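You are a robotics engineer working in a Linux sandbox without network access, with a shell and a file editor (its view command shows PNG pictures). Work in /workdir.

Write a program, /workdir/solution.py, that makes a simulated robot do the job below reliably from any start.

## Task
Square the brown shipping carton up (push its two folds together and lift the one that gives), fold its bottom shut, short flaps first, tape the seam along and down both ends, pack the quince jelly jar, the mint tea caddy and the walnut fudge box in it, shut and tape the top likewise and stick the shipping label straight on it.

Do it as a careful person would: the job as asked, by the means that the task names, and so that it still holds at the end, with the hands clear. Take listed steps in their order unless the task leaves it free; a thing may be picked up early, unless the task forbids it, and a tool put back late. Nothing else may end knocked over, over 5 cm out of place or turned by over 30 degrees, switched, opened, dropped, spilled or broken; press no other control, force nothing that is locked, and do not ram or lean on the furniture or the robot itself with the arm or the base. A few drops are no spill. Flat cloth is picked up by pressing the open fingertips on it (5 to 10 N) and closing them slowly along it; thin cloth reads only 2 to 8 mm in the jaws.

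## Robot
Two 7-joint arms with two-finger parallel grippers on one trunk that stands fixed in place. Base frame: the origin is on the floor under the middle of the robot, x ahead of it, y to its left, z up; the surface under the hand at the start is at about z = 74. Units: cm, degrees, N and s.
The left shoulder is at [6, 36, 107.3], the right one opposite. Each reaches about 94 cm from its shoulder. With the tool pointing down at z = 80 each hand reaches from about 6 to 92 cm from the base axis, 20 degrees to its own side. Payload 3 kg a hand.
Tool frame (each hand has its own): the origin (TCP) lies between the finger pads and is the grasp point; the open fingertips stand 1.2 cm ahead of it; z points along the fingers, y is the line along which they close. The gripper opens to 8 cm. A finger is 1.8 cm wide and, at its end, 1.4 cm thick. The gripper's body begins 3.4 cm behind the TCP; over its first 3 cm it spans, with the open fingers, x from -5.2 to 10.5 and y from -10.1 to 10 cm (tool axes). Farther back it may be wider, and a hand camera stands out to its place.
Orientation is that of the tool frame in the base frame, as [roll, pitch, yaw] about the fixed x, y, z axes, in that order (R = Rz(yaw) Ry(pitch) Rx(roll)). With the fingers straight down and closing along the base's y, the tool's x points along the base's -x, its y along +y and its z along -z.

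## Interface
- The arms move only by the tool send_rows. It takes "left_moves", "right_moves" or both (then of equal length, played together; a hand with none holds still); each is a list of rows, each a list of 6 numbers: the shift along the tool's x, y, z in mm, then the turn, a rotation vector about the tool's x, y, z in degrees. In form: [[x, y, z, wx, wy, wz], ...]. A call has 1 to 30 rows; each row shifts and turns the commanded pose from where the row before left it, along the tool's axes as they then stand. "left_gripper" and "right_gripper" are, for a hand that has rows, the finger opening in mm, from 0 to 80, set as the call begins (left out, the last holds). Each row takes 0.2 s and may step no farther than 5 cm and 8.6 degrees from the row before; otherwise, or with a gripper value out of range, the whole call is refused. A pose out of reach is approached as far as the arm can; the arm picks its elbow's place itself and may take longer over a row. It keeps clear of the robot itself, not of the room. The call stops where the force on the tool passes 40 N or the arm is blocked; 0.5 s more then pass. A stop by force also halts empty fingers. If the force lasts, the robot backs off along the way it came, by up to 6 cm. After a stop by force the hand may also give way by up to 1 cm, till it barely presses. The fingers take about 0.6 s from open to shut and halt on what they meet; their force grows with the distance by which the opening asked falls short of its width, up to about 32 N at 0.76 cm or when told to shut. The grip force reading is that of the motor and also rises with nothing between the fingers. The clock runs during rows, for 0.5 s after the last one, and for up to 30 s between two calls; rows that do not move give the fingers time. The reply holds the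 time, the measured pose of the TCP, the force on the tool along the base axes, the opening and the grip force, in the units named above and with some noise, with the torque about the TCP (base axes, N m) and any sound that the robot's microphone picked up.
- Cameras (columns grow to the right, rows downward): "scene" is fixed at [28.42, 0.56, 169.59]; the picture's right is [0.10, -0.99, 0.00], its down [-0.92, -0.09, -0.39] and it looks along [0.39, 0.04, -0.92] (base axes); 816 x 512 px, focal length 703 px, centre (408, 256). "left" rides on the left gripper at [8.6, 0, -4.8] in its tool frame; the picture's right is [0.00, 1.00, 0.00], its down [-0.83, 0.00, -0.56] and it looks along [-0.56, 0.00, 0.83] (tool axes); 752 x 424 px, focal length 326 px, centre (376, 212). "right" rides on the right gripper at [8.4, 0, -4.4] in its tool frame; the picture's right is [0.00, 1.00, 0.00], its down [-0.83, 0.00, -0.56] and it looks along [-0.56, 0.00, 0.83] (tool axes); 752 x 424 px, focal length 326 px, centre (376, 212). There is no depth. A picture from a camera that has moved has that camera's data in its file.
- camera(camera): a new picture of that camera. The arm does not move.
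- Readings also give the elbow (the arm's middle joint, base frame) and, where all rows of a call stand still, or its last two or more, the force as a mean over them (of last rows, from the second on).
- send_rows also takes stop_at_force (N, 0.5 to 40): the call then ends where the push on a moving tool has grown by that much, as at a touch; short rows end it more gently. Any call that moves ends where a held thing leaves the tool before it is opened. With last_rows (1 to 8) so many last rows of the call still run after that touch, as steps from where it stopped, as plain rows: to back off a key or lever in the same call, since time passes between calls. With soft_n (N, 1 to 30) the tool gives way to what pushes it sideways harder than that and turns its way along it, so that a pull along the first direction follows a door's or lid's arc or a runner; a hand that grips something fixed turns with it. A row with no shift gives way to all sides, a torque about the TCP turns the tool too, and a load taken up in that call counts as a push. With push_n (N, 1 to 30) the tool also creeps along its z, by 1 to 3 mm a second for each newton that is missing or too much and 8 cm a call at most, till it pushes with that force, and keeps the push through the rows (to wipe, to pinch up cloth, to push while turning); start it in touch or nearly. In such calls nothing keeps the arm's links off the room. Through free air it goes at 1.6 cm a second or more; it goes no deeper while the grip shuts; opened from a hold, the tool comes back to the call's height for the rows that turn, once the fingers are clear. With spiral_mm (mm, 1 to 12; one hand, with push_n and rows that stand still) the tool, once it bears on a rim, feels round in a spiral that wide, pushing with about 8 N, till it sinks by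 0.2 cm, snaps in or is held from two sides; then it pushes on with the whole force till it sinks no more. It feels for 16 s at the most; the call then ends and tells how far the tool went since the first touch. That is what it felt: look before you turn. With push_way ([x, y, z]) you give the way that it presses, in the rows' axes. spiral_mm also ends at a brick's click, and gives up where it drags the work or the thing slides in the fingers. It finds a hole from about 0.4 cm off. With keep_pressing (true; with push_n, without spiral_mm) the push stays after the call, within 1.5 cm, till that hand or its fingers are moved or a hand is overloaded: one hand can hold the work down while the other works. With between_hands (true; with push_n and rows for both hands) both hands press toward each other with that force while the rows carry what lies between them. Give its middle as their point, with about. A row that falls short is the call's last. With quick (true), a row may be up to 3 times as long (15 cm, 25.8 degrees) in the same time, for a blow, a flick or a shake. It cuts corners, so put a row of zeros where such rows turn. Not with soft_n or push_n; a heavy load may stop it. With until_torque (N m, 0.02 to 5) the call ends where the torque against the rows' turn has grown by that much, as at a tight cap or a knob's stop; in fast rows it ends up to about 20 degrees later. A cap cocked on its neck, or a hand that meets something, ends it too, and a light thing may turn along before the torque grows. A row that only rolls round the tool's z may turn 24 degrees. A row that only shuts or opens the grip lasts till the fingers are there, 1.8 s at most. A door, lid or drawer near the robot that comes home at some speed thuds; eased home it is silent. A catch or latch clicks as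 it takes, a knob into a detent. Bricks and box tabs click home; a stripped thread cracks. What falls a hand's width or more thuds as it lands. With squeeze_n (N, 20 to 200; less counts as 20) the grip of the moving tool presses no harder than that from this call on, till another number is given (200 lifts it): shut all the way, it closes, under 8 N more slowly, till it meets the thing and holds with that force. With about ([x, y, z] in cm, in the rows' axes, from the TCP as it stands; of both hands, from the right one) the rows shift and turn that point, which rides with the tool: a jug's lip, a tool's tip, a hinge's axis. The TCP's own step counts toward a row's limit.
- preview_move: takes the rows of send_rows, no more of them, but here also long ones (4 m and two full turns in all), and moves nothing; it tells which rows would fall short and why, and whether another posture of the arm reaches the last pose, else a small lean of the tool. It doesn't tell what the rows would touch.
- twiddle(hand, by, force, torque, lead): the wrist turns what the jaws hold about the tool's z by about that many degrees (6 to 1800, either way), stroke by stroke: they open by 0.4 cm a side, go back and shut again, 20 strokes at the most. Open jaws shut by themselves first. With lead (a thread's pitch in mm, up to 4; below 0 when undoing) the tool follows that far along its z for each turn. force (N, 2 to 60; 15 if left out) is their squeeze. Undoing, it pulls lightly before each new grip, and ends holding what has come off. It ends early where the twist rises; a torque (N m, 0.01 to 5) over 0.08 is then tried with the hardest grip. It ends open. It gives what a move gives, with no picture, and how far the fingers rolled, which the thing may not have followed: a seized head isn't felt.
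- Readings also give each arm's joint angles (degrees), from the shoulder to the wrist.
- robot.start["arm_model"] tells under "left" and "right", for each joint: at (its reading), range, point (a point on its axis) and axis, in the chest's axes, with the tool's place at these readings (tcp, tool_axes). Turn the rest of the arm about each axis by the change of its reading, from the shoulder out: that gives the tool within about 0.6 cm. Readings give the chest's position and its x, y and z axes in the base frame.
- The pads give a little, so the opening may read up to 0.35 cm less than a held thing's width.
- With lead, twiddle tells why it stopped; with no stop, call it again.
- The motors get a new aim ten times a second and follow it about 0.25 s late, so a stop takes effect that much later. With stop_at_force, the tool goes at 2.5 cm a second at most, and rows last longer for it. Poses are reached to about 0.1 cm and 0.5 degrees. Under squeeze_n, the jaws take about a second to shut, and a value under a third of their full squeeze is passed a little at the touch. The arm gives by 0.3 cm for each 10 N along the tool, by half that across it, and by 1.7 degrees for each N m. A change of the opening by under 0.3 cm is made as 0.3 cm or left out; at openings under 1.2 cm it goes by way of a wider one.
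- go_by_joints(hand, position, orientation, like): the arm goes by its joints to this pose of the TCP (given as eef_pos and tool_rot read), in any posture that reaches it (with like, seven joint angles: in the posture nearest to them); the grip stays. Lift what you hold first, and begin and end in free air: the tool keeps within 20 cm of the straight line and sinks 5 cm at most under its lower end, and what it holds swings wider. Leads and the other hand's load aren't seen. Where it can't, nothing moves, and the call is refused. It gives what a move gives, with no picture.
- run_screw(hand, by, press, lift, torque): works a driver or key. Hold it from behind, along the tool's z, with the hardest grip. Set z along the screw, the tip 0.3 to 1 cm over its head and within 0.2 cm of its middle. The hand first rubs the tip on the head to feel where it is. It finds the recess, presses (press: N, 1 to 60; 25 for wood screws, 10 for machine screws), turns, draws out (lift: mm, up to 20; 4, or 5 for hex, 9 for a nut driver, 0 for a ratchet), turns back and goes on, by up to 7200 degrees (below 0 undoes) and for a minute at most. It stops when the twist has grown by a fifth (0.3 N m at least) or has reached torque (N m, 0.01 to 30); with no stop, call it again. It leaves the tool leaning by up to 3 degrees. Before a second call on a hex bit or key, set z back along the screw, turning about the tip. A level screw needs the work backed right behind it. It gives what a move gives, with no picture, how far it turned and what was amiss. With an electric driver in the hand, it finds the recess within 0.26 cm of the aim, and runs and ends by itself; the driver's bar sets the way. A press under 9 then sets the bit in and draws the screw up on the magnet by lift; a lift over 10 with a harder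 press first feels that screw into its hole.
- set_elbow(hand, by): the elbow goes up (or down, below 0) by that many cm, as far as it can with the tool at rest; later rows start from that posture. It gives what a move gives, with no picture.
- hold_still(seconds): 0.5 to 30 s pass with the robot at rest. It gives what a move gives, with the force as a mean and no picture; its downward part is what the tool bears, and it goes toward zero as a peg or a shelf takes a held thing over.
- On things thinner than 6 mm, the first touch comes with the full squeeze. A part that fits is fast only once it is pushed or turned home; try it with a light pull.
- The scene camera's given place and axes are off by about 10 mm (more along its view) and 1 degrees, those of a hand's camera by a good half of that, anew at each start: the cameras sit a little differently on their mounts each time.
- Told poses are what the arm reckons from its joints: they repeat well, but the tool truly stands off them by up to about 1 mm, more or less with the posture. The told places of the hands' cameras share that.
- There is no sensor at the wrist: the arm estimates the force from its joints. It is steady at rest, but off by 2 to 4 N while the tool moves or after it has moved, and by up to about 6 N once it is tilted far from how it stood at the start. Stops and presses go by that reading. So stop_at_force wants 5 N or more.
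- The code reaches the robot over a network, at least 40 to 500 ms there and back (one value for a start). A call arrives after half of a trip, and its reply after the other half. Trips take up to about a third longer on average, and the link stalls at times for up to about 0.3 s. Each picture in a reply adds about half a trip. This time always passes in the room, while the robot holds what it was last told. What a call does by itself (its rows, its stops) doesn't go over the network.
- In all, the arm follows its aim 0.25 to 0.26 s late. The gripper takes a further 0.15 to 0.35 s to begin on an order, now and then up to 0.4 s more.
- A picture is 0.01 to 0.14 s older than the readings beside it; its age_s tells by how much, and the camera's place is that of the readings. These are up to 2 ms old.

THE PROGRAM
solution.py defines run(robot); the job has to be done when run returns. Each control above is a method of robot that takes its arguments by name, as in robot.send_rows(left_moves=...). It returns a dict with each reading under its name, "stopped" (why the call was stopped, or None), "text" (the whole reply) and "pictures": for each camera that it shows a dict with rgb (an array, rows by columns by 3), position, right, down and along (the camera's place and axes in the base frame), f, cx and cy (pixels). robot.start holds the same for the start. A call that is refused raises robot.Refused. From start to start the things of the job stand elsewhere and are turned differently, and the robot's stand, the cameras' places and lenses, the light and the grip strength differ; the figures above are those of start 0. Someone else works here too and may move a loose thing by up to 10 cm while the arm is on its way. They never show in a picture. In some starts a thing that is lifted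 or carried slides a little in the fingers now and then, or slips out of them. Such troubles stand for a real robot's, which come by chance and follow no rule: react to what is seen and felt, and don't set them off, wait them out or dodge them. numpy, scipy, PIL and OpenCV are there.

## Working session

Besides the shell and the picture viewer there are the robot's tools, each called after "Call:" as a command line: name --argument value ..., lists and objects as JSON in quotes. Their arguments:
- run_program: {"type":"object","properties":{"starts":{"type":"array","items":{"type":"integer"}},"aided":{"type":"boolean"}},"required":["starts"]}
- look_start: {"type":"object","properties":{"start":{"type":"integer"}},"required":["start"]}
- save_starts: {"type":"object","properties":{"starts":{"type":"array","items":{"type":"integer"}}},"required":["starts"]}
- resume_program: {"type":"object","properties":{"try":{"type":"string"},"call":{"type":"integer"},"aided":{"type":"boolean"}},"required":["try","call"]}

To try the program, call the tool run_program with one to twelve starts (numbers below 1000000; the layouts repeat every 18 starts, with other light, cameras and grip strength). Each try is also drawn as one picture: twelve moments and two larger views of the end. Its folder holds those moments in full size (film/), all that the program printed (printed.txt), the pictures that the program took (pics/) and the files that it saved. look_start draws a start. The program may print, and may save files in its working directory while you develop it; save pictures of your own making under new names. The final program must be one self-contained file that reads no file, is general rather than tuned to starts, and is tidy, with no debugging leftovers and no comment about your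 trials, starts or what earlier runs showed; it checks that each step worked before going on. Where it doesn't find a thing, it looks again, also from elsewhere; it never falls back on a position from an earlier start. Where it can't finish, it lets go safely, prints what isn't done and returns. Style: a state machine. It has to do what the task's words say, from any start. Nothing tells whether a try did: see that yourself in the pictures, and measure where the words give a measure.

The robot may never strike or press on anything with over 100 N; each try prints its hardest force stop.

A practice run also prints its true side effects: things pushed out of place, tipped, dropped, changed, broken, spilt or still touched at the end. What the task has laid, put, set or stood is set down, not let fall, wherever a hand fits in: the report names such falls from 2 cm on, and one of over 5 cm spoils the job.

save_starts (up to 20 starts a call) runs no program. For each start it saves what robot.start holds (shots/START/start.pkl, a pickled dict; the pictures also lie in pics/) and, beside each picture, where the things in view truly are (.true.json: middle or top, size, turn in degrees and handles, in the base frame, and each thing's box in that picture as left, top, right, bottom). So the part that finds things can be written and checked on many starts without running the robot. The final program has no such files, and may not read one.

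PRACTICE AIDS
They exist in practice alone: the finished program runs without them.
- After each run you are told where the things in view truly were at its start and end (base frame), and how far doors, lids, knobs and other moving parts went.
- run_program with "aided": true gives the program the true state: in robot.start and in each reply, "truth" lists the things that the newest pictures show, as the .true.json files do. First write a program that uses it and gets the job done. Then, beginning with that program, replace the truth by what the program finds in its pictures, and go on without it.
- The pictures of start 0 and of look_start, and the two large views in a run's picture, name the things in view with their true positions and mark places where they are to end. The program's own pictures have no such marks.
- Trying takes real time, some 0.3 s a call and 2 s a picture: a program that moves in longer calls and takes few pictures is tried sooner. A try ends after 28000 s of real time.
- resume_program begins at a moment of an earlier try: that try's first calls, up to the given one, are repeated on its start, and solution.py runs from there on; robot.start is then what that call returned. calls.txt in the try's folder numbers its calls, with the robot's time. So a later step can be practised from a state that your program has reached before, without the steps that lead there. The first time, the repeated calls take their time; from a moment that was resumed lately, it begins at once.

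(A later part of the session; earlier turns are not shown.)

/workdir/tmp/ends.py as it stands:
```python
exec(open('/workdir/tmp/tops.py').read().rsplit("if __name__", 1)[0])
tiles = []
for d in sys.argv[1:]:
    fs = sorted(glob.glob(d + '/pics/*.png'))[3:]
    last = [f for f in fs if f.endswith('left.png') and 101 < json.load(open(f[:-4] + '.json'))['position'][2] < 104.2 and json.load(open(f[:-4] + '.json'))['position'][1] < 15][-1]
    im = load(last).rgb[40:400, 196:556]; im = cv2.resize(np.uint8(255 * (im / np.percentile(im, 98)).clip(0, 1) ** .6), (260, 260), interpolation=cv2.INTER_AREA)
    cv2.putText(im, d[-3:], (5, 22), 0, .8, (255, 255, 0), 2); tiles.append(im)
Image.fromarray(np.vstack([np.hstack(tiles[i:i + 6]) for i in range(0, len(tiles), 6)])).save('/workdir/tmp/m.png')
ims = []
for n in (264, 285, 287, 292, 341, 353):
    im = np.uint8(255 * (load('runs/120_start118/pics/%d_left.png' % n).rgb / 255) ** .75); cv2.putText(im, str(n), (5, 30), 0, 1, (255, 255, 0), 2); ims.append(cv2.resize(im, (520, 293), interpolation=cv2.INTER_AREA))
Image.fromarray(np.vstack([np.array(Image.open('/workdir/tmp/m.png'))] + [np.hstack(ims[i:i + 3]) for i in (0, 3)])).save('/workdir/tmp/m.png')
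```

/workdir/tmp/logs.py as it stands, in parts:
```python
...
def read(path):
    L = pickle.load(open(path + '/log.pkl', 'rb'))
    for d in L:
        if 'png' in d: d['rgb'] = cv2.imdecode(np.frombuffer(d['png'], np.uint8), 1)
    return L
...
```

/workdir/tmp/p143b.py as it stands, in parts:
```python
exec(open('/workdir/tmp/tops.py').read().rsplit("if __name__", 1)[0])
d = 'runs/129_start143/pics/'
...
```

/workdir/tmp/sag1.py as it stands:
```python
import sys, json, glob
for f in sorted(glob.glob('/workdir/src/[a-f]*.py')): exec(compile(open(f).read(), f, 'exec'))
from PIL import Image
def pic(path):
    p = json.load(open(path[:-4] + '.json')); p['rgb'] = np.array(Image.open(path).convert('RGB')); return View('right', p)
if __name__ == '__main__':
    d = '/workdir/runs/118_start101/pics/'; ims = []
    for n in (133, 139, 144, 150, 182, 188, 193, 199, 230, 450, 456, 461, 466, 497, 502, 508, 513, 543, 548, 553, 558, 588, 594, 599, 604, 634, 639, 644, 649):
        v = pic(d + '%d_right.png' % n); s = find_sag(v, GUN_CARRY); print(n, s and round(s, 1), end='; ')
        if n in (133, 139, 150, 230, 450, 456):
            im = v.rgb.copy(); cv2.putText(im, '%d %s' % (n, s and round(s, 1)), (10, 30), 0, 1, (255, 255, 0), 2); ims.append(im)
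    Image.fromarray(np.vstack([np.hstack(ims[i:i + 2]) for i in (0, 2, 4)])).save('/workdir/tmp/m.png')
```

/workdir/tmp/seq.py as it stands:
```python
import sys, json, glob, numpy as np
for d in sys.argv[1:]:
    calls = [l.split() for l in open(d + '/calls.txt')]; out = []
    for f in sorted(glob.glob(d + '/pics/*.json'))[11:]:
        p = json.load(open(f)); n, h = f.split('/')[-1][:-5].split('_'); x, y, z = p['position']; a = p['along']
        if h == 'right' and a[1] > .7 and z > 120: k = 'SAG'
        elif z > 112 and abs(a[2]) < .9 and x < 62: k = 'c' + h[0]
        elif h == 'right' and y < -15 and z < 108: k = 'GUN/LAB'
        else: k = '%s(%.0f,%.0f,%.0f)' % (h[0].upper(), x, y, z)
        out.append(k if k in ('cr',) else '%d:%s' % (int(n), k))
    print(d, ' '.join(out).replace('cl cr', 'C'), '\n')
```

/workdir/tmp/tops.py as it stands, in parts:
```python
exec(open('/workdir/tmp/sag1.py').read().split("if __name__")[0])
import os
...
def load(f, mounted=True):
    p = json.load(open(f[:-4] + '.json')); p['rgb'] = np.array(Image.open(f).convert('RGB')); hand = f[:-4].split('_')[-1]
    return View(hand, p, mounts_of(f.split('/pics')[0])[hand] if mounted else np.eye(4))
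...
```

```bash
cd /workdir && export OMP_NUM_THREADS=1 && md5sum solution.py tmp/solution_final_132.py && python3 tmp/tops.py runs/132_* && cp tmp/m.png tmp/tops132.png && python3 tmp/seq.py runs/132_* | grep -v '^$' && sed -n 1,8p tmp/ends.py > tmp/inside.py && python3 tmp/inside.py runs/132_* && cp tmp/m.png tmp/inside132.png
```

```text
a583ff8350b3ea0483eb1085da0f15b9  solution.py
a583ff8350b3ea0483eb1085da0f15b9  tmp/solution_final_132.py
132_start152 label at [-1.3 -3.8] turned -0.4 taped True True
132_start153 label at [-1.2 -3.9] turned -0.2 taped False True
132_start154 label at [-1.2 -3.8] turned 0.1 taped True True
132_start155 label at [-1.5 -3.8] turned 0.7 taped True True
132_start156 label at [-1.5 -3.9] turned -0.1 taped True True
132_start157 label at [-1.3 -3.8] turned 0.4 taped False True
132_start158 label at [-1.4 -3.8] turned -0.8 taped False True
132_start159 label at [-1.6 -3.8] turned 0.6 taped True True
132_start160 label at [-1.3 -3.8] turned 0.5 taped True True
132_start161 label at [-0.9 -3.9] turned 0.4 taped False True
132_start162 label at [-1.5 -3.8] turned -0.3 taped False True
132_start163 label at [-1.7 -3.8] turned 0.2 taped False True
runs/132_start152 18:C 30:C 62:C 77:C 89:C 104:C 116:C 121:GUN/LAB 129:SAG 132:cl 179:C 192:C 207:C 218:C 229:C 234:L(70,35,98) cr 249:L(60,11,106) 251:L(53,26,97) cr 268:C 273:L(49,-4,110) 275:L(49,4,110) 277:L(53,27,106) 279:L(53,27,106) 281:L(53,27,106) 283:L(65,27,106) 285:L(65,27,106) 287:L(65,27,106) 290:L(65,27,104) 292:L(64,27,104) 293:L(64,27,104) 302:C 306:L(44,-4,110) 308:L(44,4,110) 310:L(52,27,106) 313:L(52,27,106) 315:L(52,27,106) 317:L(64,27,106) 319:L(64,27,104) 320:L(64,27,104) 339:C 344:L(44,-4,110) 346:L(44,4,110) 348:L(51,27,106) 350:L(51,27,106) 352:L(58,27,104) 353:L(58,27,104)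 371:C 375:L(44,-4,110) 377:L(44,4,110) 379:L(50,27,106) 382:L(50,27,106) 391:L(57,41,96) cr 406:L(55,0,105) 408:L(51,35,95) cr 424:L(59,5,103) 433:C 436:C 449:C 459:C 470:C 488:C 492:GUN/LAB 499:SAG 506:SAG 511:cl 554:C 558:GUN/LAB 566:cl 574:C 586:C 
runs/132_start153 18:C 31:C 63:C 80:C 93:C 108:C 120:C 125:GUN/LAB 133:SAG 136:cl 181:C 194:C 208:C 219:C 232:C 235:L(55,42,98) cr 250:L(59,15,106) 252:L(55,35,97) 264:C 268:L(49,1,110) 270:L(49,9,110) 272:L(55,33,106) 275:L(55,33,106) 277:L(50,35,97) cr 292:L(55,5,105) 294:L(74,42,95) cr 309:L(59,10,103) 319:C 322:C 334:C 345:C 358:C 374:C 378:GUN/LAB 386:SAG 389:cl 432:C 436:GUN/LAB 445:cl 453:C 465:C 
runs/132_start154 18:C 30:C 64:C 80:C 93:C 107:C 120:C 124:GUN/LAB 133:SAG 136:cl 181:C 193:C 208:C 220:C 231:C 236:L(54,35,98) cr 251:L(60,10,106) 253:L(55,27,97) cr 268:L(55,0,105) 270:L(73,36,95) cr 286:L(59,5,103) 295:C 299:C 311:C 322:C 333:C 351:C 355:GUN/LAB 362:SAG 366:cl 407:C 411:GUN/LAB 420:cl 428:C 440:C 
runs/132_start155 18:C 30:C 64:C 82:C 95:C 107:C 119:C 124:GUN/LAB 132:SAG 135:cl 181:C 194:C 209:C 220:C 231:C 234:L(61,34,98) cr 250:L(65,5,106) 252:L(60,27,97) cr 267:L(60,-5,105) 269:L(80,33,95) cr 284:L(64,0,103) 294:C 297:C 310:C 320:C 331:C 347:C 351:GUN/LAB 359:SAG 362:cl 404:C 408:GUN/LAB 417:cl 425:C 437:C 
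runs/132_start156 18:C 30:C 43:C 78:C 95:C 107:C 121:C 133:C 137:GUN/LAB 146:SAG 149:cl 195:C 207:C 223:C 236:C 247:C 250:L(55,31,98) cr 265:L(59,6,106) 267:L(56,24,97) 279:C 283:L(49,-9,110) 285:L(49,-1,110) 287:L(56,24,106) 289:L(56,24,106) 291:L(48,22,97) cr 306:L(55,-4,105) 308:L(73,34,95) cr 324:L(59,1,103) 334:C 337:C 350:C 361:C 373:C 389:C 394:GUN/LAB 401:SAG 404:cl 447:C 452:GUN/LAB 460:cl 468:C 480:C 
runs/132_start157 18:C 31:C 65:C 83:C 96:C 108:C 120:C 125:GUN/LAB 133:SAG 136:cl 182:C 195:C 210:C 221:C 232:C 235:L(79,27,98) cr 251:L(65,5,106) 253:L(60,25,97) 265:C 270:L(53,-8,110) 272:L(54,-0,110) 274:L(60,23,106) 276:L(60,23,106) 278:L(60,22,106) 280:L(66,23,104) 281:L(66,23,104) 299:C 304:L(53,-8,110) 306:L(54,-0,110) 308:L(59,23,106) 310:L(59,23,106) 312:L(64,40,96) cr 327:L(60,-5,105) 329:L(61,34,95) cr 344:L(65,0,103) 354:C 357:C 367:C 378:C 389:C 405:C 409:GUN/LAB 416:SAG 419:cl 462:C 467:GUN/LAB 475:cl 483:C 495:C 
runs/132_start158 18:C 30:C 43:C 77:C 94:C 106:C 118:C 130:C 135:GUN/LAB 144:SAG 147:cl 191:C 203:C 218:C 229:C 241:C 244:L(60,27,98) 246:L(47,29,114) 248:L(60,27,98) cr 263:L(65,1,106) 265:L(61,20,97) cr 280:L(60,-9,105) 282:L(79,29,95) cr 297:L(64,-4,103) 307:C 310:C 323:C 334:C 344:C 360:C 365:GUN/LAB 372:SAG 375:cl 417:C 421:GUN/LAB 429:cl 438:C 449:C 
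runs/132_start159 18:C 30:C 43:C 74:C 91:C 104:C 116:C 128:C 132:GUN/LAB 141:SAG 144:cl 189:C 201:C 216:C 227:C 239:C 242:L(63,33,98) cr 257:L(73,5,106) 259:L(62,26,97) cr 274:L(65,-3,105) 276:L(82,31,95) cr 291:L(70,0,103) 301:C 304:C 315:C 326:C 336:C 352:C 357:GUN/LAB 365:SAG 368:cl 410:C 414:GUN/LAB 422:cl 431:C 442:C 
runs/132_start160 18:C 31:C 63:C 81:C 93:C 105:C 117:C 122:GUN/LAB 130:SAG 133:cl 178:C 191:C 206:C 217:C 228:C 231:L(66,40,98) cr 247:L(73,10,106) 249:L(65,33,97) 262:C 266:L(58,-0,110) 268:L(61,7,110) 270:L(65,30,106) 272:L(65,30,106) 274:L(65,30,106) 276:L(64,30,104) 277:L(64,30,104) 296:C 300:L(58,-0,110) 302:L(61,7,110) 304:L(64,30,106) 306:L(64,30,106) 308:L(69,46,96) cr 323:L(65,1,105) 325:L(85,37,94) cr 340:L(71,5,103) 350:C 353:C 363:C 374:C 385:C 401:C 405:GUN/LAB 412:SAG 415:cl 456:C 461:GUN/LAB 469:cl 477:C 489:C 
runs/132_start161 18:C 31:C 63:C 80:C 93:C 105:C 117:C 122:GUN/LAB 130:SAG 133:cl 180:C 192:C 207:C 218:C 230:C 233:L(82,42,98) cr 248:L(72,20,106) 250:L(63,39,97) cr 265:L(65,12,105) 267:L(64,48,95) cr 282:L(70,16,103) 292:C 295:C 306:C 317:C 327:C 343:C 348:GUN/LAB 355:SAG 358:cl 401:C 405:GUN/LAB 413:cl 422:C 433:C 
runs/132_start162 18:C 31:C 63:C 81:C 93:C 107:C 120:C 124:GUN/LAB 133:SAG 136:cl 181:C 193:C 207:C 218:C 229:C 232:L(83,40,98) 246:C 251:L(49,1,110) 253:L(49,9,110) 255:L(64,34,106) 257:L(64,34,106) 259:L(83,40,98) cr 274:L(59,16,106) 276:L(64,36,97) cr 291:L(55,5,105) 294:L(64,45,94) cr 309:L(59,11,103) 318:C 321:C 334:C 345:C 357:C 373:C 378:GUN/LAB 385:SAG 388:cl 429:C 434:GUN/LAB 442:cl 450:C 462:C 
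runs/132_start163 18:C 30:C 64:C 80:C 92:C 104:C 116:C 121:GUN/LAB 129:SAG 132:cl 177:C 190:C 205:C 216:C 227:C 230:L(59,30,98) cr 245:L(66,5,106) 247:L(60,23,97) cr 262:L(60,-5,105) 265:L(78,32,95) cr 280:L(65,0,103) 289:C 293:C 303:C 314:C 325:C 341:C 345:GUN/LAB 360:GUN/LAB 362:GUN/LAB 369:SAG 372:cl 415:C 419:GUN/LAB 427:cl 436:C 447:C Traceback (most recent call last):
  File "/workdir/tmp/inside.py", line 5, in <module>
    last = [f for f in fs if f.endswith('left.png') and 101 < json.load(open(f[:-4] + '.json'))['position'][2] < 104.2 and json.load(open(f[:-4] + '.json'))['position'][1] < 15][-1]
           ~~~~~~~~~~~~~~~~~~~~~~~~~~~~~~~~~~~~~~~~~~~~~~~~~~~~~~~~~~~~~~~~~~~~~~~~~~~~~~~~~~~~~~~~~~~~~~~~~~~~~~~~~~~~~~~~~~~~~~~~~~~~~~~~~~~~~~~~~~~~~~~~~~~~~~~~~~~~~~~~~~~~~~^^^^
IndexError: list index out of range
```

View /workdir/tmp/tops132.png

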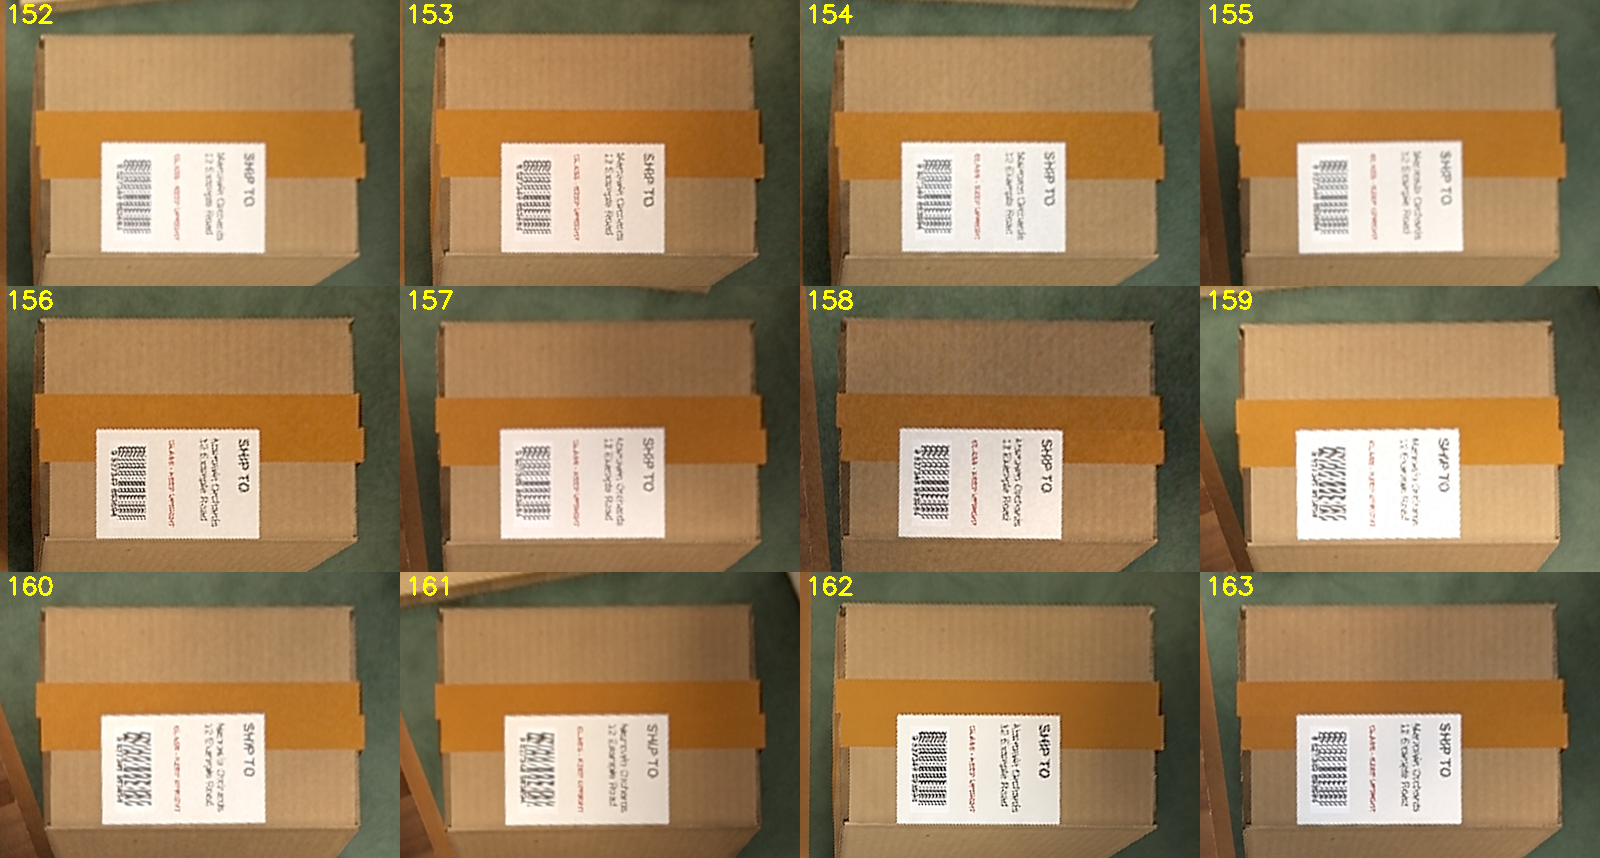

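View /workdir/tmp/inside132.png

```text
The path /workdir/tmp/inside132.png does not exist. Please provide a valid path.
```

```bash
cd /workdir && export OMP_NUM_THREADS=1 && sed -i "s/\['position'\]\[1\] < 15/['position'][1] < 18/" tmp/inside.py && python3 tmp/inside.py runs/132_* && cp tmp/m.png tmp/inside132.png && cat > tmp/slips.py <<'E'
exec(open('/workdir/tmp/tops.py').read().rsplit("if __name__", 1)[0])
ims = []
for s, n, h in ((152, 251, 'left'), (152, 292, 'left'), (152, 391, 'left'), (153, 277, 'left'), (156, 291, 'left'), (157, 280, 'left'), (160, 276, 'left'), (162, 259, 'left'), (158, 244, 'left'), (163, 345, 'right'), (163, 360, 'right'), (152, 499, 'right')):
    im = np.uint8(255 * (load('runs/132_start%d/pics/%03d_%s.png' % (s, n, h), False).rgb / 255) ** .75); cv2.putText(im, '%d #%d' % (s, n), (5, 30), 0, 1, (255, 255, 0), 2); ims.append(cv2.resize(im, (520, 293), interpolation=cv2.INTER_AREA))
Image.fromarray(np.vstack([np.hstack(ims[i:i + 3]) for i in (0, 3, 6, 9)])).save('/workdir/tmp/slips132.png')
E
python3 tmp/slips.py; sed -n 210,228p runs/132_start153/calls.txt; echo; sed -n 290,312p runs/132_start163/calls.txt; ls runs/132_start163
```

```text
210 566.7 s send_rows
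211 566.8 s camera
212 568.1 s send_rows
213 570.5 s send_rows
214 574.0 s send_rows
215 575.6 s hold_still
216 577.7 s send_rows
217 582.3 s send_rows
218 584.1 s send_rows
219 585.5 s send_rows
220 586.6 s send_rows
221 589.2 s send_rows
222 589.2 s camera
223 589.3 s camera
224 593.4 s send_rows
225 596.0 s send_rows
226 596.0 s camera
227 597.4 s send_rows
228 597.4 s camera

290 804.1 s send_rows
291 815.7 s hold_still
292 819.0 s send_rows
293 820.7 s send_rows
294 823.0 s send_rows
295 823.1 s camera
296 823.3 s camera
297 827.3 s send_rows
298 830.2 s send_rows
299 830.3 s camera
300 832.3 s send_rows
301 835.8 s send_rows
302 838.2 s send_rows
303 840.8 s send_rows
304 842.6 s hold_still
305 844.5 s send_rows
306 845.9 s send_rows
307 848.2 s send_rows
308 852.1 s send_rows
309 853.7 s send_rows
310 855.6 s go_by_joints
311 856.5 s send_rows
312 858.8 s send_rows
calls.txt
film
film.png
mounts.pkl
pics
printed.txt
solution.py
```

View /workdir/tmp/inside132.png

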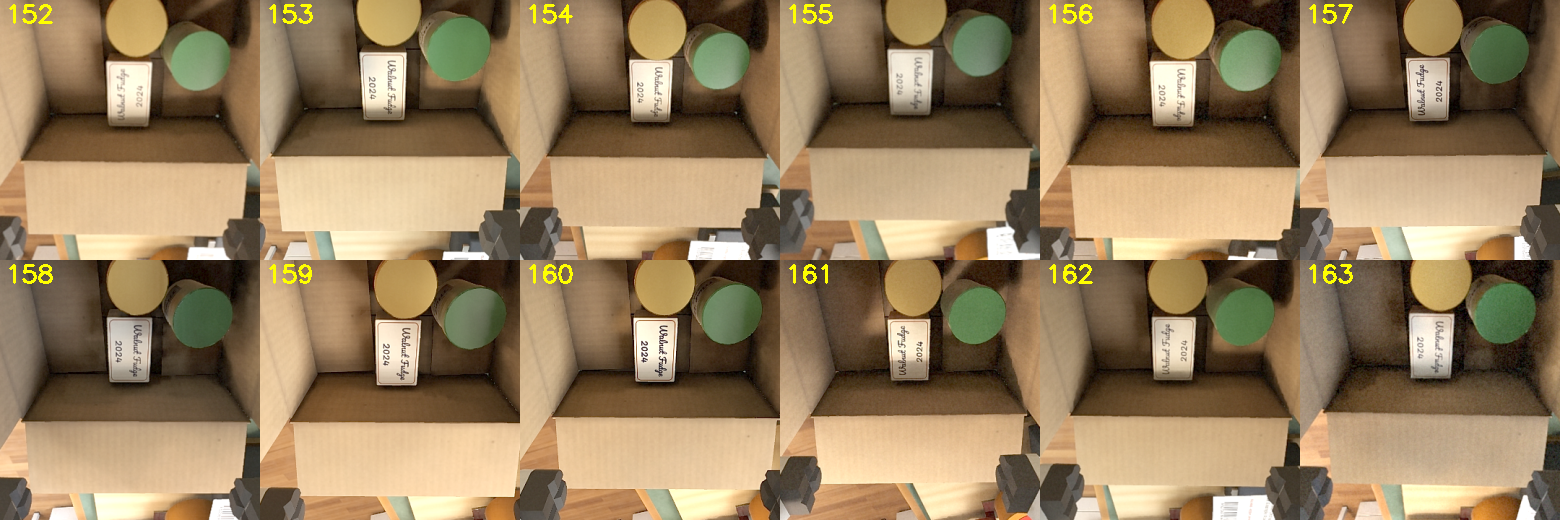

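View /workdir/tmp/slips132.png

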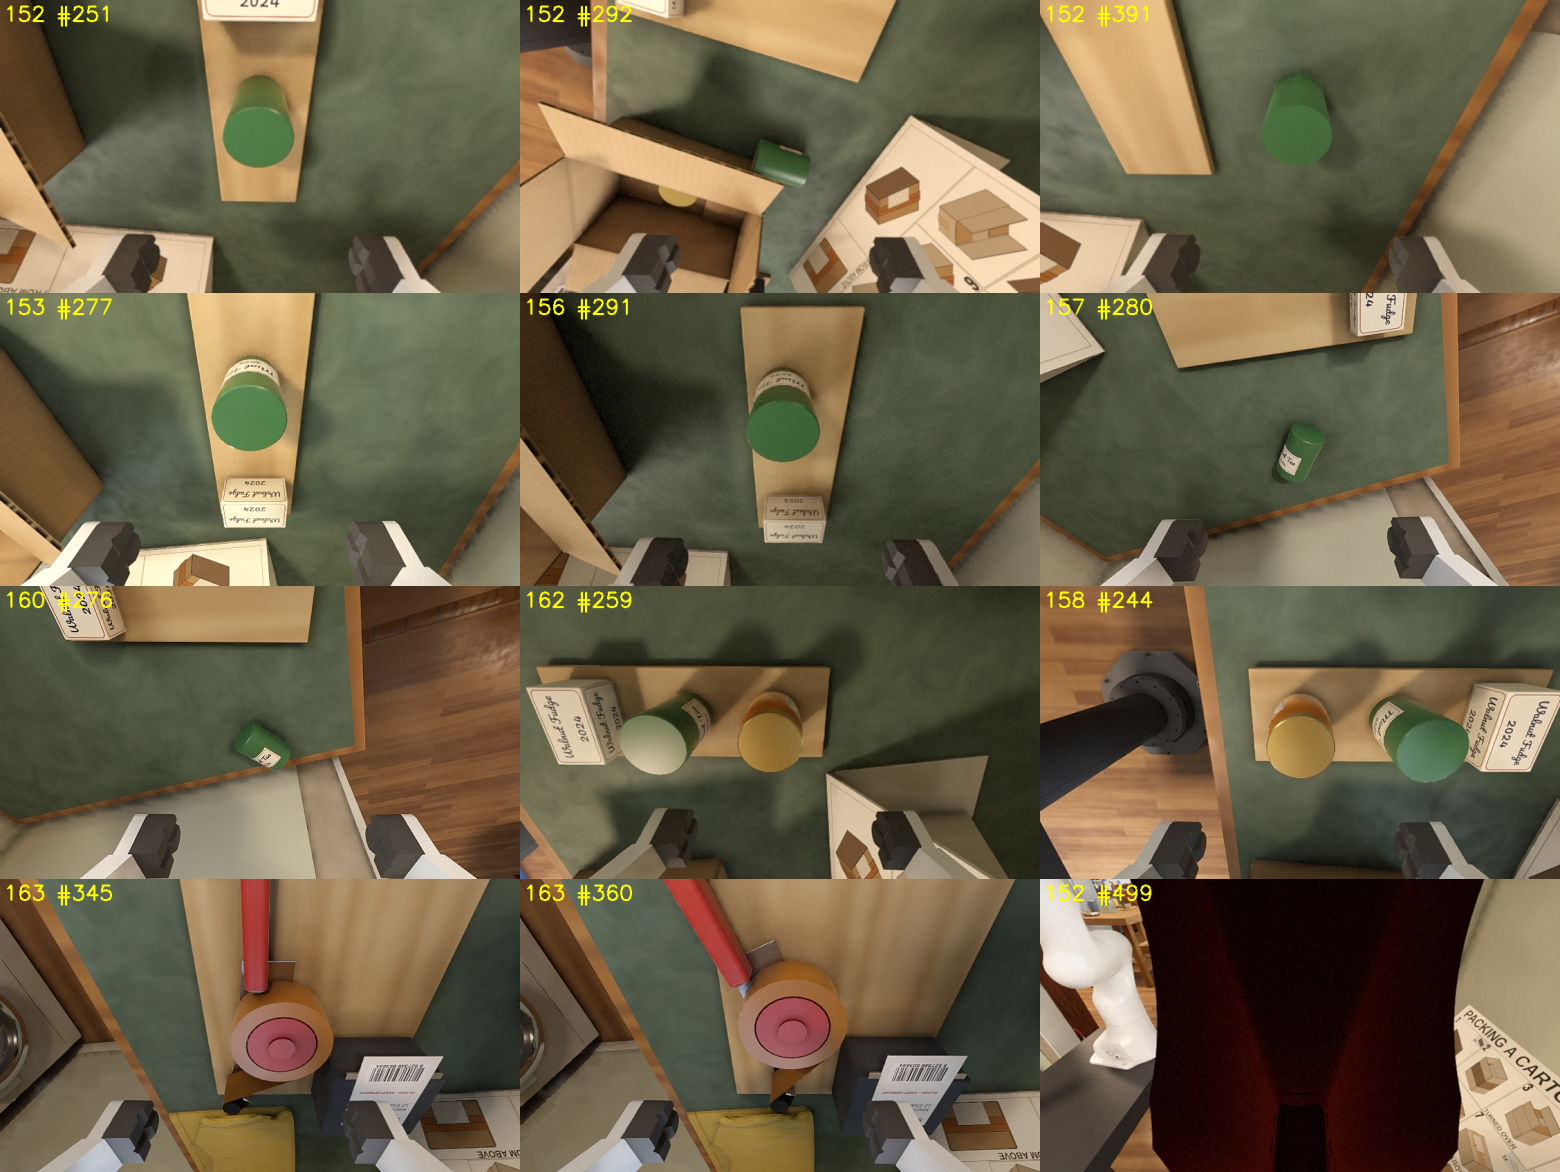

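```bash
cd /workdir && export OMP_NUM_THREADS=1 && for f in runs/*/trace.txt; do grep -H -B2 -E 'STOP.*(left the|slipped|no longer|out of the)' $f | cut -c1-260; done | grep -v '^--' | tail -60; python3 - <<'E'
import glob, json, collections, re
tot = collections.Counter()
for run in ('078','080','098','104','118','120','125','129','132'):
    for d in sorted(glob.glob(f'/workdir/runs/{run}_*')):
        seq = []
        for f in sorted(glob.glob(d + '/pics/*.json'))[11:]:
            p = json.load(open(f)); h = f[:-5].split('_')[-1]; x, y, z = p['position']
            if h == 'left' and 93 < z < 99: seq.append(round(z))
        print(d[-12:], seq, end=' | ')
    print()
E
```

```text
runs/069_start21/trace.txt- #226 569s pick_gift:923  L 73.3,29.9,79.0 F0,1,0 w6.20 q3,45,3,95,-11,42,-69 e34 
runs/069_start21/trace.txt- #227 572s pick_gift:925  L 73.2,30.0,79.1 F-1,1,1 w4.26 q3,45,3,95,-11,42,-69 e34 
runs/069_start21/trace.txt: #228 574s pick_gift:928  L 73.2,30.0,88.3 F-0,-1,-1 w3.21 q2,35,4,96,-10,50,-70 e34 STOP stopped in row 6 (left hand): the held thing left the tool; the commanded pose is now the measured one
runs/070_start30/trace.txt- #234 694s pick_gift:1318  L 73.5,25.7,79.1 F2,-1,-1 w6.16 q1,46,10,92,-18,44,-67 e34 
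runs/070_start30/trace.txt- #235 696s pick_gift:1320  L 73.5,25.7,79.1 F2,-2,-1 w4.31 q0,46,10,92,-18,44,-67 e34 
runs/070_start30/trace.txt: #236 698s pick_gift:1323  L 73.5,25.7,89.9 F1,-0,-3 w3.15 q-1,36,13,94,-15,53,-69 e35 STOP stopped in row 6 (left hand): the held thing left the tool; the commanded pose is now the measured one
runs/073_start38/trace.txt-   > roller -17.1,-3.3,0.5 sag 0.9
runs/073_start38/trace.txt-== return_gun 0 after call 135
runs/073_start38/trace.txt: #136 351s return_gun:1344  R 61.9,-20.3,117.3 F-3,1,-1 w0.00 q-1,8,-5,117,87,95,54 e-37 thud STOP stopped in row 5 (right hand): the held thing left the tool; the commanded pose is now the measured one
runs/077_start48/trace.txt- #150 419s return_gun:1362  R 58.5,-47.9,92.7 F-0,1,-4 w2.21/22 q3,10,-16,130,4,40,-14 e-38 
runs/077_start48/trace.txt- #151 420s return_gun:1363  R 58.8,-47.8,82.8 F2,-0,-1 w2.21/22 q0,23,-12,130,11,27,-18 e-38 
runs/077_start48/trace.txt: #152 422s return_gun:1364  R 58.8,-47.8,81.2 F2,-0,-0 w0.00/17 q-0,25,-11,129,12,26,-19 e-38 STOP stopped in row 5 (right hand): the held thing left the tool; the commanded pose is now the measured one
runs/078_start59/trace.txt- #225 623s pick_gift:1396  L 80.5,26.6,79.1 F0,-2,2 w6.10/0 q9,59,-1,69,-5,54,-72 e31 
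runs/078_start59/trace.txt- #226 626s pick_gift:1398  L 80.5,26.6,79.1 F0,-2,2 w4.25/18 q9,59,-1,69,-5,54,-72 e31 
runs/078_start59/trace.txt: #227 628s pick_gift:1401  L 80.4,26.7,86.1 F-1,-0,1 w3.29/0 q9,51,-1,71,-5,59,-72 e32 STOP stopped in row 4 (left hand): the held thing left the tool; the commanded pose is now the measured one
runs/080_start76/trace.txt- #211 608s pick_gift:1397  L 54.6,29.9,81.3 F-0,-1,0 w6.99/0 q11,20,-2,135,-21,30,-53 e33 
runs/080_start76/trace.txt- #212 611s pick_gift:1399  L 54.6,29.9,81.3 F-0,-1,0 w5.32/19 q11,20,-2,136,-22,30,-53 e33 
runs/080_start76/trace.txt: #213 613s pick_gift:1402  L 54.5,29.9,88.4 F-1,2,1 w4.35/0 q10,10,-1,136,-18,39,-56 e34 STOP stopped in row 4 (left hand): the held thing left the tool; the commanded pose is now the measured one
runs/086_start1007/trace.txt-   > carton ST 68.5,9.0 y-19.8 s93 -0,-69,1,-70/90,90,90,90 sh0.78 t0  TRUE ST 68.6,9.1 y-19.8 s93 0,-70,0,-73/90,90,90,90
runs/086_start1007/trace.txt- #219 579s put_gift:1413  R 51.9,-34.0,112.9 F-0,-0,-0 w8.02/0 q1,-17,1,129,1,69,2 e-36 
runs/086_start1007/trace.txt: #220 581s put_gift:1414  L 72.0,23.9,100.3 F1,-0,-0 w1.06/0 q16,25,-7,94,3,61,-6 e31 thud STOP stopped in row 7 (left hand): the held thing left the tool; the commanded pose is now the measured one
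runs/094_start1007/trace.txt- #222 603s put_gift:1828  L 75.2,54.4,78.8 F1,-0,1 w8.02/0 q-6,47,-12,103,156,42,22 e40 
runs/094_start1007/trace.txt- #223 605s put_gift:1828  L 75.2,54.4,78.8 F0,-0,0 w5.28/21 q-6,47,-12,103,156,42,22 e40 
runs/094_start1007/trace.txt: #224 607s put_gift:1828  L 75.2,54.5,85.8 F0,-0,-2 w0.00/5 q-5,38,-12,106,152,37,24 e40 STOP stopped in row 4 (left hand): the held thing left the tool; the commanded pose is now the measured one
runs/098_start77/trace.txt- #216 594s grasp_gift:1482  L 71.4,23.8,82.0 F0,0,1 w6.80/0 q20,40,-11,100,11,41,11 e28 
runs/098_start77/trace.txt- #217 596s grasp_gift:1485  L 71.4,23.8,82.0 F0,0,1 w5.17/16 q20,40,-11,100,11,41,11 e28 
runs/098_start77/trace.txt: #218 598s pick_gift:1476  L 71.4,23.8,92.7 F1,2,0 w3.92/0 q22,30,-12,100,8,52,13 e29 STOP stopped in row 6 (left hand): the held thing left the tool; the commanded pose is now the measured one
runs/098_start80/trace.txt- #308 857s take_gun:1340  R 60.5,-42.2,78.2 F1,-1,1 w4.99/0 q-0,30,-6,126,6,24,-10 e-37 
runs/098_start80/trace.txt- #309 860s take_gun:1342  R 60.5,-42.2,78.2 F1,-1,1 w2.21/38 q-0,30,-6,126,6,24,-10 e-37 
runs/098_start80/trace.txt: #310 862s take_gun:1347  R 60.5,-42.3,84.2 F1,-0,1 w0.00/27 q1,22,-7,128,5,30,-9 e-37 STOP stopped in row 7 (right hand): the held thing left the tool; the commanded pose is now the measured one
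runs/098_start85/trace.txt- #212 559s grasp_gift:1482  L 67.9,22.7,82.0 F-1,0,1 w6.80/0 q22,35,-10,108,9,37,-7 e28 
runs/098_start85/trace.txt- #213 562s grasp_gift:1485  L 67.9,22.7,82.0 F-1,0,1 w5.16/18 q22,35,-10,108,9,37,-7 e28 
runs/098_start85/trace.txt: #214 564s pick_gift:1476  L 67.9,22.6,100.3 F-1,-2,0 w4.76/0 q23,18,-12,105,4,57,-4 e31 thud thud STOP stopped in row 10 (left hand): the held thing left the tool; the commanded pose is now the measured one
runs/104_start92/trace.txt- #207 578s grasp_gift:1538  L 71.9,24.6,82.0 F0,-0,0 w6.80/0 q19,40,-10,99,10,42,-17 e29 
runs/104_start92/trace.txt- #208 581s grasp_gift:1541  L 71.9,24.6,82.0 F-0,-1,1 w5.17/19 q19,40,-10,99,10,42,-17 e29 
runs/104_start92/trace.txt: #209 583s pick_gift:1530  L 71.8,24.6,90.9 F-0,-0,2 w3.46/0 q20,32,-11,99,8,50,-16 e30 STOP stopped in row 5 (left hand): the held thing left the tool; the commanded pose is now the measured one
runs/107_start91/trace.txt- #311 782s draw_back:1647 JUMP L 68.3,33.8,101.0 F2,0,2 w5.08/18 q2,16,1,106,-0,58,3 e35 
runs/107_start91/trace.txt- #312 787s reach_out:1640 JUMP L 68.3,33.8,101.0 F1,-0,-2 w5.08/17 q0,8,-1,131,154,40,17 e36 
runs/107_start91/trace.txt: #313 789s reach_out:1641  L 72.1,37.8,92.0 F2,-0,-2 w3.95/0 q0,24,-6,124,151,50,18 e37 thud STOP stopped in row 10 (left hand): the held thing left the tool; the commanded pose is now the measured one
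runs/107_start91/trace.txt- #350 864s grasp_gift:1542  L 87.9,34.4,76.6 F3,-2,1 w5.05/19 q0,71,1,53,3,44,-14 e36 
runs/107_start91/trace.txt-== set_gift_down 2 after call 350
runs/107_start91/trace.txt: #351 870s draw_back:1646  L 68.3,33.8,101.0 F1,-2,-0 w2.10/0 q0,11,1,117,3,40,-13 e36 thud STOP stopped in row 24 (left hand): the held thing left the tool; the commanded pose is now the measured one
runs/112_start91/trace.txt- #1 779s _resume:1927  L 72.4,35.2,76.7 F0,0,2 w5.08/18 q7,45,-5,101,-15,31,84 e34 R 52.0,-34.0,113.1 F0,2,-0 w8.00/0 q16,-18,-12,128,-4,69,6 e-38 
runs/112_start91/trace.txt: #311 780s draw_back:1646  L 72.4,35.2,83.0 F2,-1,-0 w3.35/0 q6,37,-4,104,-16,36,83 e34 STOP stopped in row 4 (left hand): the held thing left the tool; the commanded pose is now the measured one
runs/113_start91/trace.txt- #325 825s set_gift_down:1926  L 73.2,36.0,76.7 F2,-0,-1 w5.10/18 q6,46,-5,98,-15,34,90 e34 
runs/113_start91/trace.txt- #326 832s set_gift_down:1928  L 73.2,36.0,78.8 F1,0,-1 w5.10/18 q6,44,-5,99,-14,35,89 e34 
runs/113_start91/trace.txt: #327 836s set_gift_down:1928  L 73.4,35.9,80.2 F-1,-1,10 w2.30/3 q6,42,-5,99,-14,36,89 e34 STOP stopped in row 15 (left hand): the held thing left the tool; the commanded pose is now the measured one
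runs/113_start91/trace.txt- #365 953s set_gift_down:1926  L 75.9,40.2,76.7 F1,-0,1 w4.88/19 q-2,49,-1,95,-16,30,61 e37 
runs/113_start91/trace.txt- #366 960s set_gift_down:1928  L 76.0,40.1,78.8 F-0,-2,0 w4.88/19 q-2,46,-1,96,-17,31,62 e37 
runs/113_start91/trace.txt: #367 966s set_gift_down:1928  L 76.0,40.1,80.3 F2,-0,-1 w3.10/0 q-2,44,-1,96,-16,32,61 e37 STOP stopped in row 30 (left hand): the held thing left the tool; the commanded pose is now the measured one
runs/113_start91/trace.txt- #372 978s set_gift_down:1926  L 72.4,40.9,76.7 F1,0,3 w8.00/0 q-2,44,-2,105,-17,23,58 e37 
runs/113_start91/trace.txt- #373 981s set_gift_down:1926  L 72.4,40.9,76.7 F1,0,3 w5.05/18 q-2,44,-2,105,-17,23,58 e37 
runs/113_start91/trace.txt: #374 984s set_gift_down:1928  L 69.1,44.1,79.6 F2,-3,-0 w3.52/0 q-6,37,-2,113,-18,22,56 e39 STOP stopped in row 12 (left hand): the held thing left the tool; the commanded pose is now the measured one
runs/117_start99/trace.txt- #311 718s grasp_gift:1542  L 56.5,25.8,76.6 F-1,-2,1 w6.24/17 q10,30,2,129,-29,27,-49 e32 
runs/117_start99/trace.txt-== set_gift_down 0 after call 311
runs/117_start99/trace.txt: #312 719s draw_back:1646  L 56.5,25.8,81.2 F1,-1,-1 w4.45/0 q9,23,4,130,-26,32,-52 e32 STOP stopped in row 3 (left hand): the held thing left the tool; the commanded pose is now the measured one
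/078_start53 [98, 97, 95] | /078_start54 [98, 97, 94] | /078_start55 [98, 97, 94] | /078_start56 [98, 97, 95] | /078_start57 [98, 97, 95] | /078_start58 [98, 97, 95] | /078_start59 [98, 97, 94, 95, 95] | /078_start60 [98, 97, 94] | /078_start61 [98, 97, 95] | /078_start62 [98, 97, 95] | /078_start63 [98, 97, 95] | /078_start64 [98, 97, 95] | 
/080_start65 [98, 97, 95] | /080_start66 [98, 97, 94] | /080_start67 [98, 97, 94] | /080_start68 [98, 97, 97, 97, 95] | /080_start69 [98, 98, 97, 94] | /080_start70 [98, 97, 95] | /080_start71 [] | /080_start72 [98, 97, 95] | /080_start73 [98, 97, 94] | /080_start74 [98, 97, 94] | /080_start75 [98, 97, 95] | /080_start76 [98, 98, 97, 94] | 
/098_start77 [98, 97] | /098_start78 [98, 97, 95] | /098_start79 [98, 97, 94] | /098_start80 [98, 97, 94] | /098_start81 [98, 97, 95] | /098_start82 [98, 97, 94] | /098_start83 [98, 97, 95] | /098_start84 [98, 97, 95] | /098_start85 [98, 97] | /098_start86 [98, 97, 94] | /098_start87 [98, 97, 95] | /098_start88 [98, 97, 95] | 
104_start100 [98, 97, 95] | /104_start89 [98, 97, 95] | /104_start90 [98, 97, 94] | /104_start91 [98, 97, 95] | /104_start92 [98, 97, 96, 95] | /104_start93 [98, 97, 97, 95] | /104_start94 [98, 97, 97, 95] | /104_start95 [98, 97, 95] | /104_start96 [98, 97, 95] | /104_start97 [98, 97, 95] | /104_start98 [98, 97, 95] | /104_start99 [98, 97, 95] | 
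118_start101 [98, 97, 95] | 118_start102 [98, 98, 97, 95] | 118_start103 [98, 97, 95] | 118_start104 [98, 97, 97, 95] | 118_start105 [98, 97, 95] | 118_start106 [98, 97, 95] | 118_start107 [98, 97, 95] | 118_start108 [98, 97, 95] | 118_start109 [98, 97, 95] | 118_start110 [98, 97, 95] | 118_start111 [98, 97, 95] | 118_start112 [98, 98, 97, 95, 95] | 
120_start101 [98, 97, 97, 97, 95] | 120_start113 [98, 97, 95] | 120_start114 [98, 97, 97, 95] | 120_start115 [98, 98, 97, 95] | 120_start116 [98, 97, 97, 94] | 120_start117 [98, 97, 97, 95] | 120_start118 [98, 97, 96, 95] | 120_start119 [98, 97, 94] | 120_start120 [98, 98, 97, 97, 95] | 120_start121 [98, 97, 95] | 120_start122 [98, 97, 95] | 120_start123 [98, 97, 95] | 
125_start124 [98, 97, 97, 95] | 125_start125 [98, 97, 95] | 125_start126 [98, 97, 95] | 125_start127 [98, 97, 95] | 125_start128 [98, 97, 95] | 125_start129 [98, 97, 95] | 125_start130 [98, 97, 95] | 125_start131 [98, 97, 95] | 125_start132 [98, 97, 95] | 125_start133 [98, 97, 95] | 125_start134 [98, 97, 97, 95] | 125_start135 [98, 97, 94] | 
129_start136 [98, 97, 95] | 129_start137 [98, 97, 95] | 129_start138 [98, 97, 95] | 129_start139 [98, 97, 95] | 129_start140 [98, 97, 97, 95] | 129_start141 [98, 97, 94] | 129_start142 [98, 97, 94] | 129_start143 [] | 129_start144 [98, 97, 94] | 129_start146 [98, 97, 95] | 129_start148 [98, 97, 94] | 129_start151 [98, 97, 95] | 
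132_start152 [98, 97, 96, 95] | 132_start153 [98, 97, 97, 95] | 132_start154 [98, 97, 95] | 132_start155 [98, 97, 95] | 132_start156 [98, 97, 97, 95] | 132_start157 [98, 97, 96, 95] | 132_start158 [98, 98, 97, 95] | 132_start159 [98, 97, 95] | 132_start160 [98, 97, 96, 94] | 132_start161 [98, 97, 95] | 132_start162 [98, 98, 97, 94] | 132_start163 [98, 97, 95] | 
```

```bash
cd /workdir && python3 - <<'E'
import glob, json
for s in (152,153,156,157,160,162,163):
    c = [l.split() for l in open(f'runs/132_start{s}/calls.txt')]
    for i, l in enumerate(c):
        if l[-1] == 'hold_still' and float(l[1]) - float(c[i-1][1]) < 4:
            print(s, [(x[0], x[-1][:6], round(float(x[1]) - float(p[1]), 1)) for p, x in zip(c[i-7:i], c[i-6:i+1])])
E
md5sum solution.py runs/132_start163/solution.py; grep -nE '#' solution.py | grep -viE '^[0-9]+:\s*# -{10}' | cut -c1-170; sed -n 1,22p solution.py
```

```text
152 [('215', 'send_r', 2.2), ('216', 'send_r', 2.7), ('217', 'send_r', 2.6), ('218', 'camera', 0.2), ('219', 'send_r', 3.0), ('220', 'send_r', 1.7), ('221', 'hold_s', 1.6)]
153 [('209', 'camera', 0.0), ('210', 'send_r', 3.4), ('211', 'camera', 0.1), ('212', 'send_r', 1.3), ('213', 'send_r', 2.4), ('214', 'send_r', 3.5), ('215', 'hold_s', 1.6)]
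156 [('223', 'camera', 0.3), ('224', 'send_r', 4.1), ('225', 'camera', 0.3), ('226', 'send_r', 1.7), ('227', 'send_r', 2.6), ('228', 'send_r', 4.1), ('229', 'hold_s', 1.8)]
157 [('210', 'send_r', 3.6), ('211', 'camera', 0.4), ('212', 'send_r', 1.7), ('213', 'send_r', 2.5), ('214', 'send_r', 2.7), ('215', 'send_r', 1.8), ('216', 'hold_s', 1.7)]
160 [('207', 'send_r', 4.0), ('208', 'camera', 0.3), ('209', 'send_r', 1.8), ('210', 'send_r', 2.5), ('211', 'send_r', 2.9), ('212', 'send_r', 2.8), ('213', 'hold_s', 1.7)]
162 [('192', 'send_r', 5.4), ('193', 'camera', 0.2), ('194', 'send_r', 2.3), ('195', 'send_r', 2.4), ('196', 'send_r', 2.7), ('197', 'send_r', 1.7), ('198', 'hold_s', 1.6)]
163 [('298', 'send_r', 2.9), ('299', 'camera', 0.1), ('300', 'send_r', 2.0), ('301', 'send_r', 3.5), ('302', 'send_r', 2.4), ('303', 'send_r', 2.6), ('304', 'hold_s', 1.8)]
a583ff8350b3ea0483eb1085da0f15b9  solution.py
a583ff8350b3ea0483eb1085da0f15b9  runs/132_start163/solution.py
120:# Colours, as the logarithms of red over green, blue over green and green, each with its spread.
249:LENGTH, WIDTH, CARD, FLAP = 11., 7.5, .35, 7.6   # half inner length, half inner width, thickness, flap depth
250:SHORT_HINGE, LONG_HINGE, LID = 4.7, 5.1, 5.3     # heights over the middle of the walls
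251:FLAT = 2.                                        # angle between the walls of the flat carton
253:GIFTS = {'jar': 7.1, 'caddy': 7.5, 'fudge': 4.}  # heights, in the order of packing
255:AXIS = (BOARD + RADIUS) * Z                      # the middle of a round gift that lies on its side
257:LABEL = np.array([5.7, 3.8, 8.7])                # half length, half width, height on the feeder
259:# Room that each thing takes up, as ranges of x, y and z in its own frame, whose origin is on the table.
270:    'wall': [((-60, 60), (2.6, 50), (0, 100))],   # from the mat's left edge
309:# The outline of each thing's top, and the part of the top that has its colour.
373:    BANDS = {'jar': 2.9, 'caddy': 1.7}   # where it has the colour of its top, however it has rolled
695:SHOULDER, REACH = (6, 36), 79   # the left shoulder, and how far from it the wrist gets over the table
826:FOLD, FOLD_OPENING, FOLD_OFFSET = 19.4, 14, -2.4   # the TCP's y at the touch, the opening, the TCP's x
828:PROD = 8.                                          # from the grip to where a sagging gun is pushed back
834:LOW = TABLE + 18                                   # the TCP's height at which the wrist passes under the fittings on the wall
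836:# Eye, target and heading of the left camera's first views; the right one takes their mirror images.
841:# For each gift: the tool's roll and yaw in the carton, the grip in the gift's frame, the gift's width, the openings to
842:# close to in turn until it is held, and the TCP's way down. The fudge box would be dented by fingers told to shut.
1021:# How often a state may be entered at one stage of the job. Each new try at taping leads through the long flaps' check.
1024:# Where a state is taken up after a setback, if not at its own beginning: with a thing in the hand, and without.
"""Squares, shuts, tapes, packs and labels a shipping carton with two arms. Units: cm, degrees, N."""
import collections
import contextlib
import copy
import functools
import itertools
import math
import re

import cv2
import numpy as np
from scipy.optimize import least_squares
from scipy.spatial.transform import Rotation

# ---------------------------------------------------------------- geometry

X, Y, Z = np.eye(3)
TABLE = 74.0
HANDS = {'left': 1, 'right': -1}


def unit(v):
```

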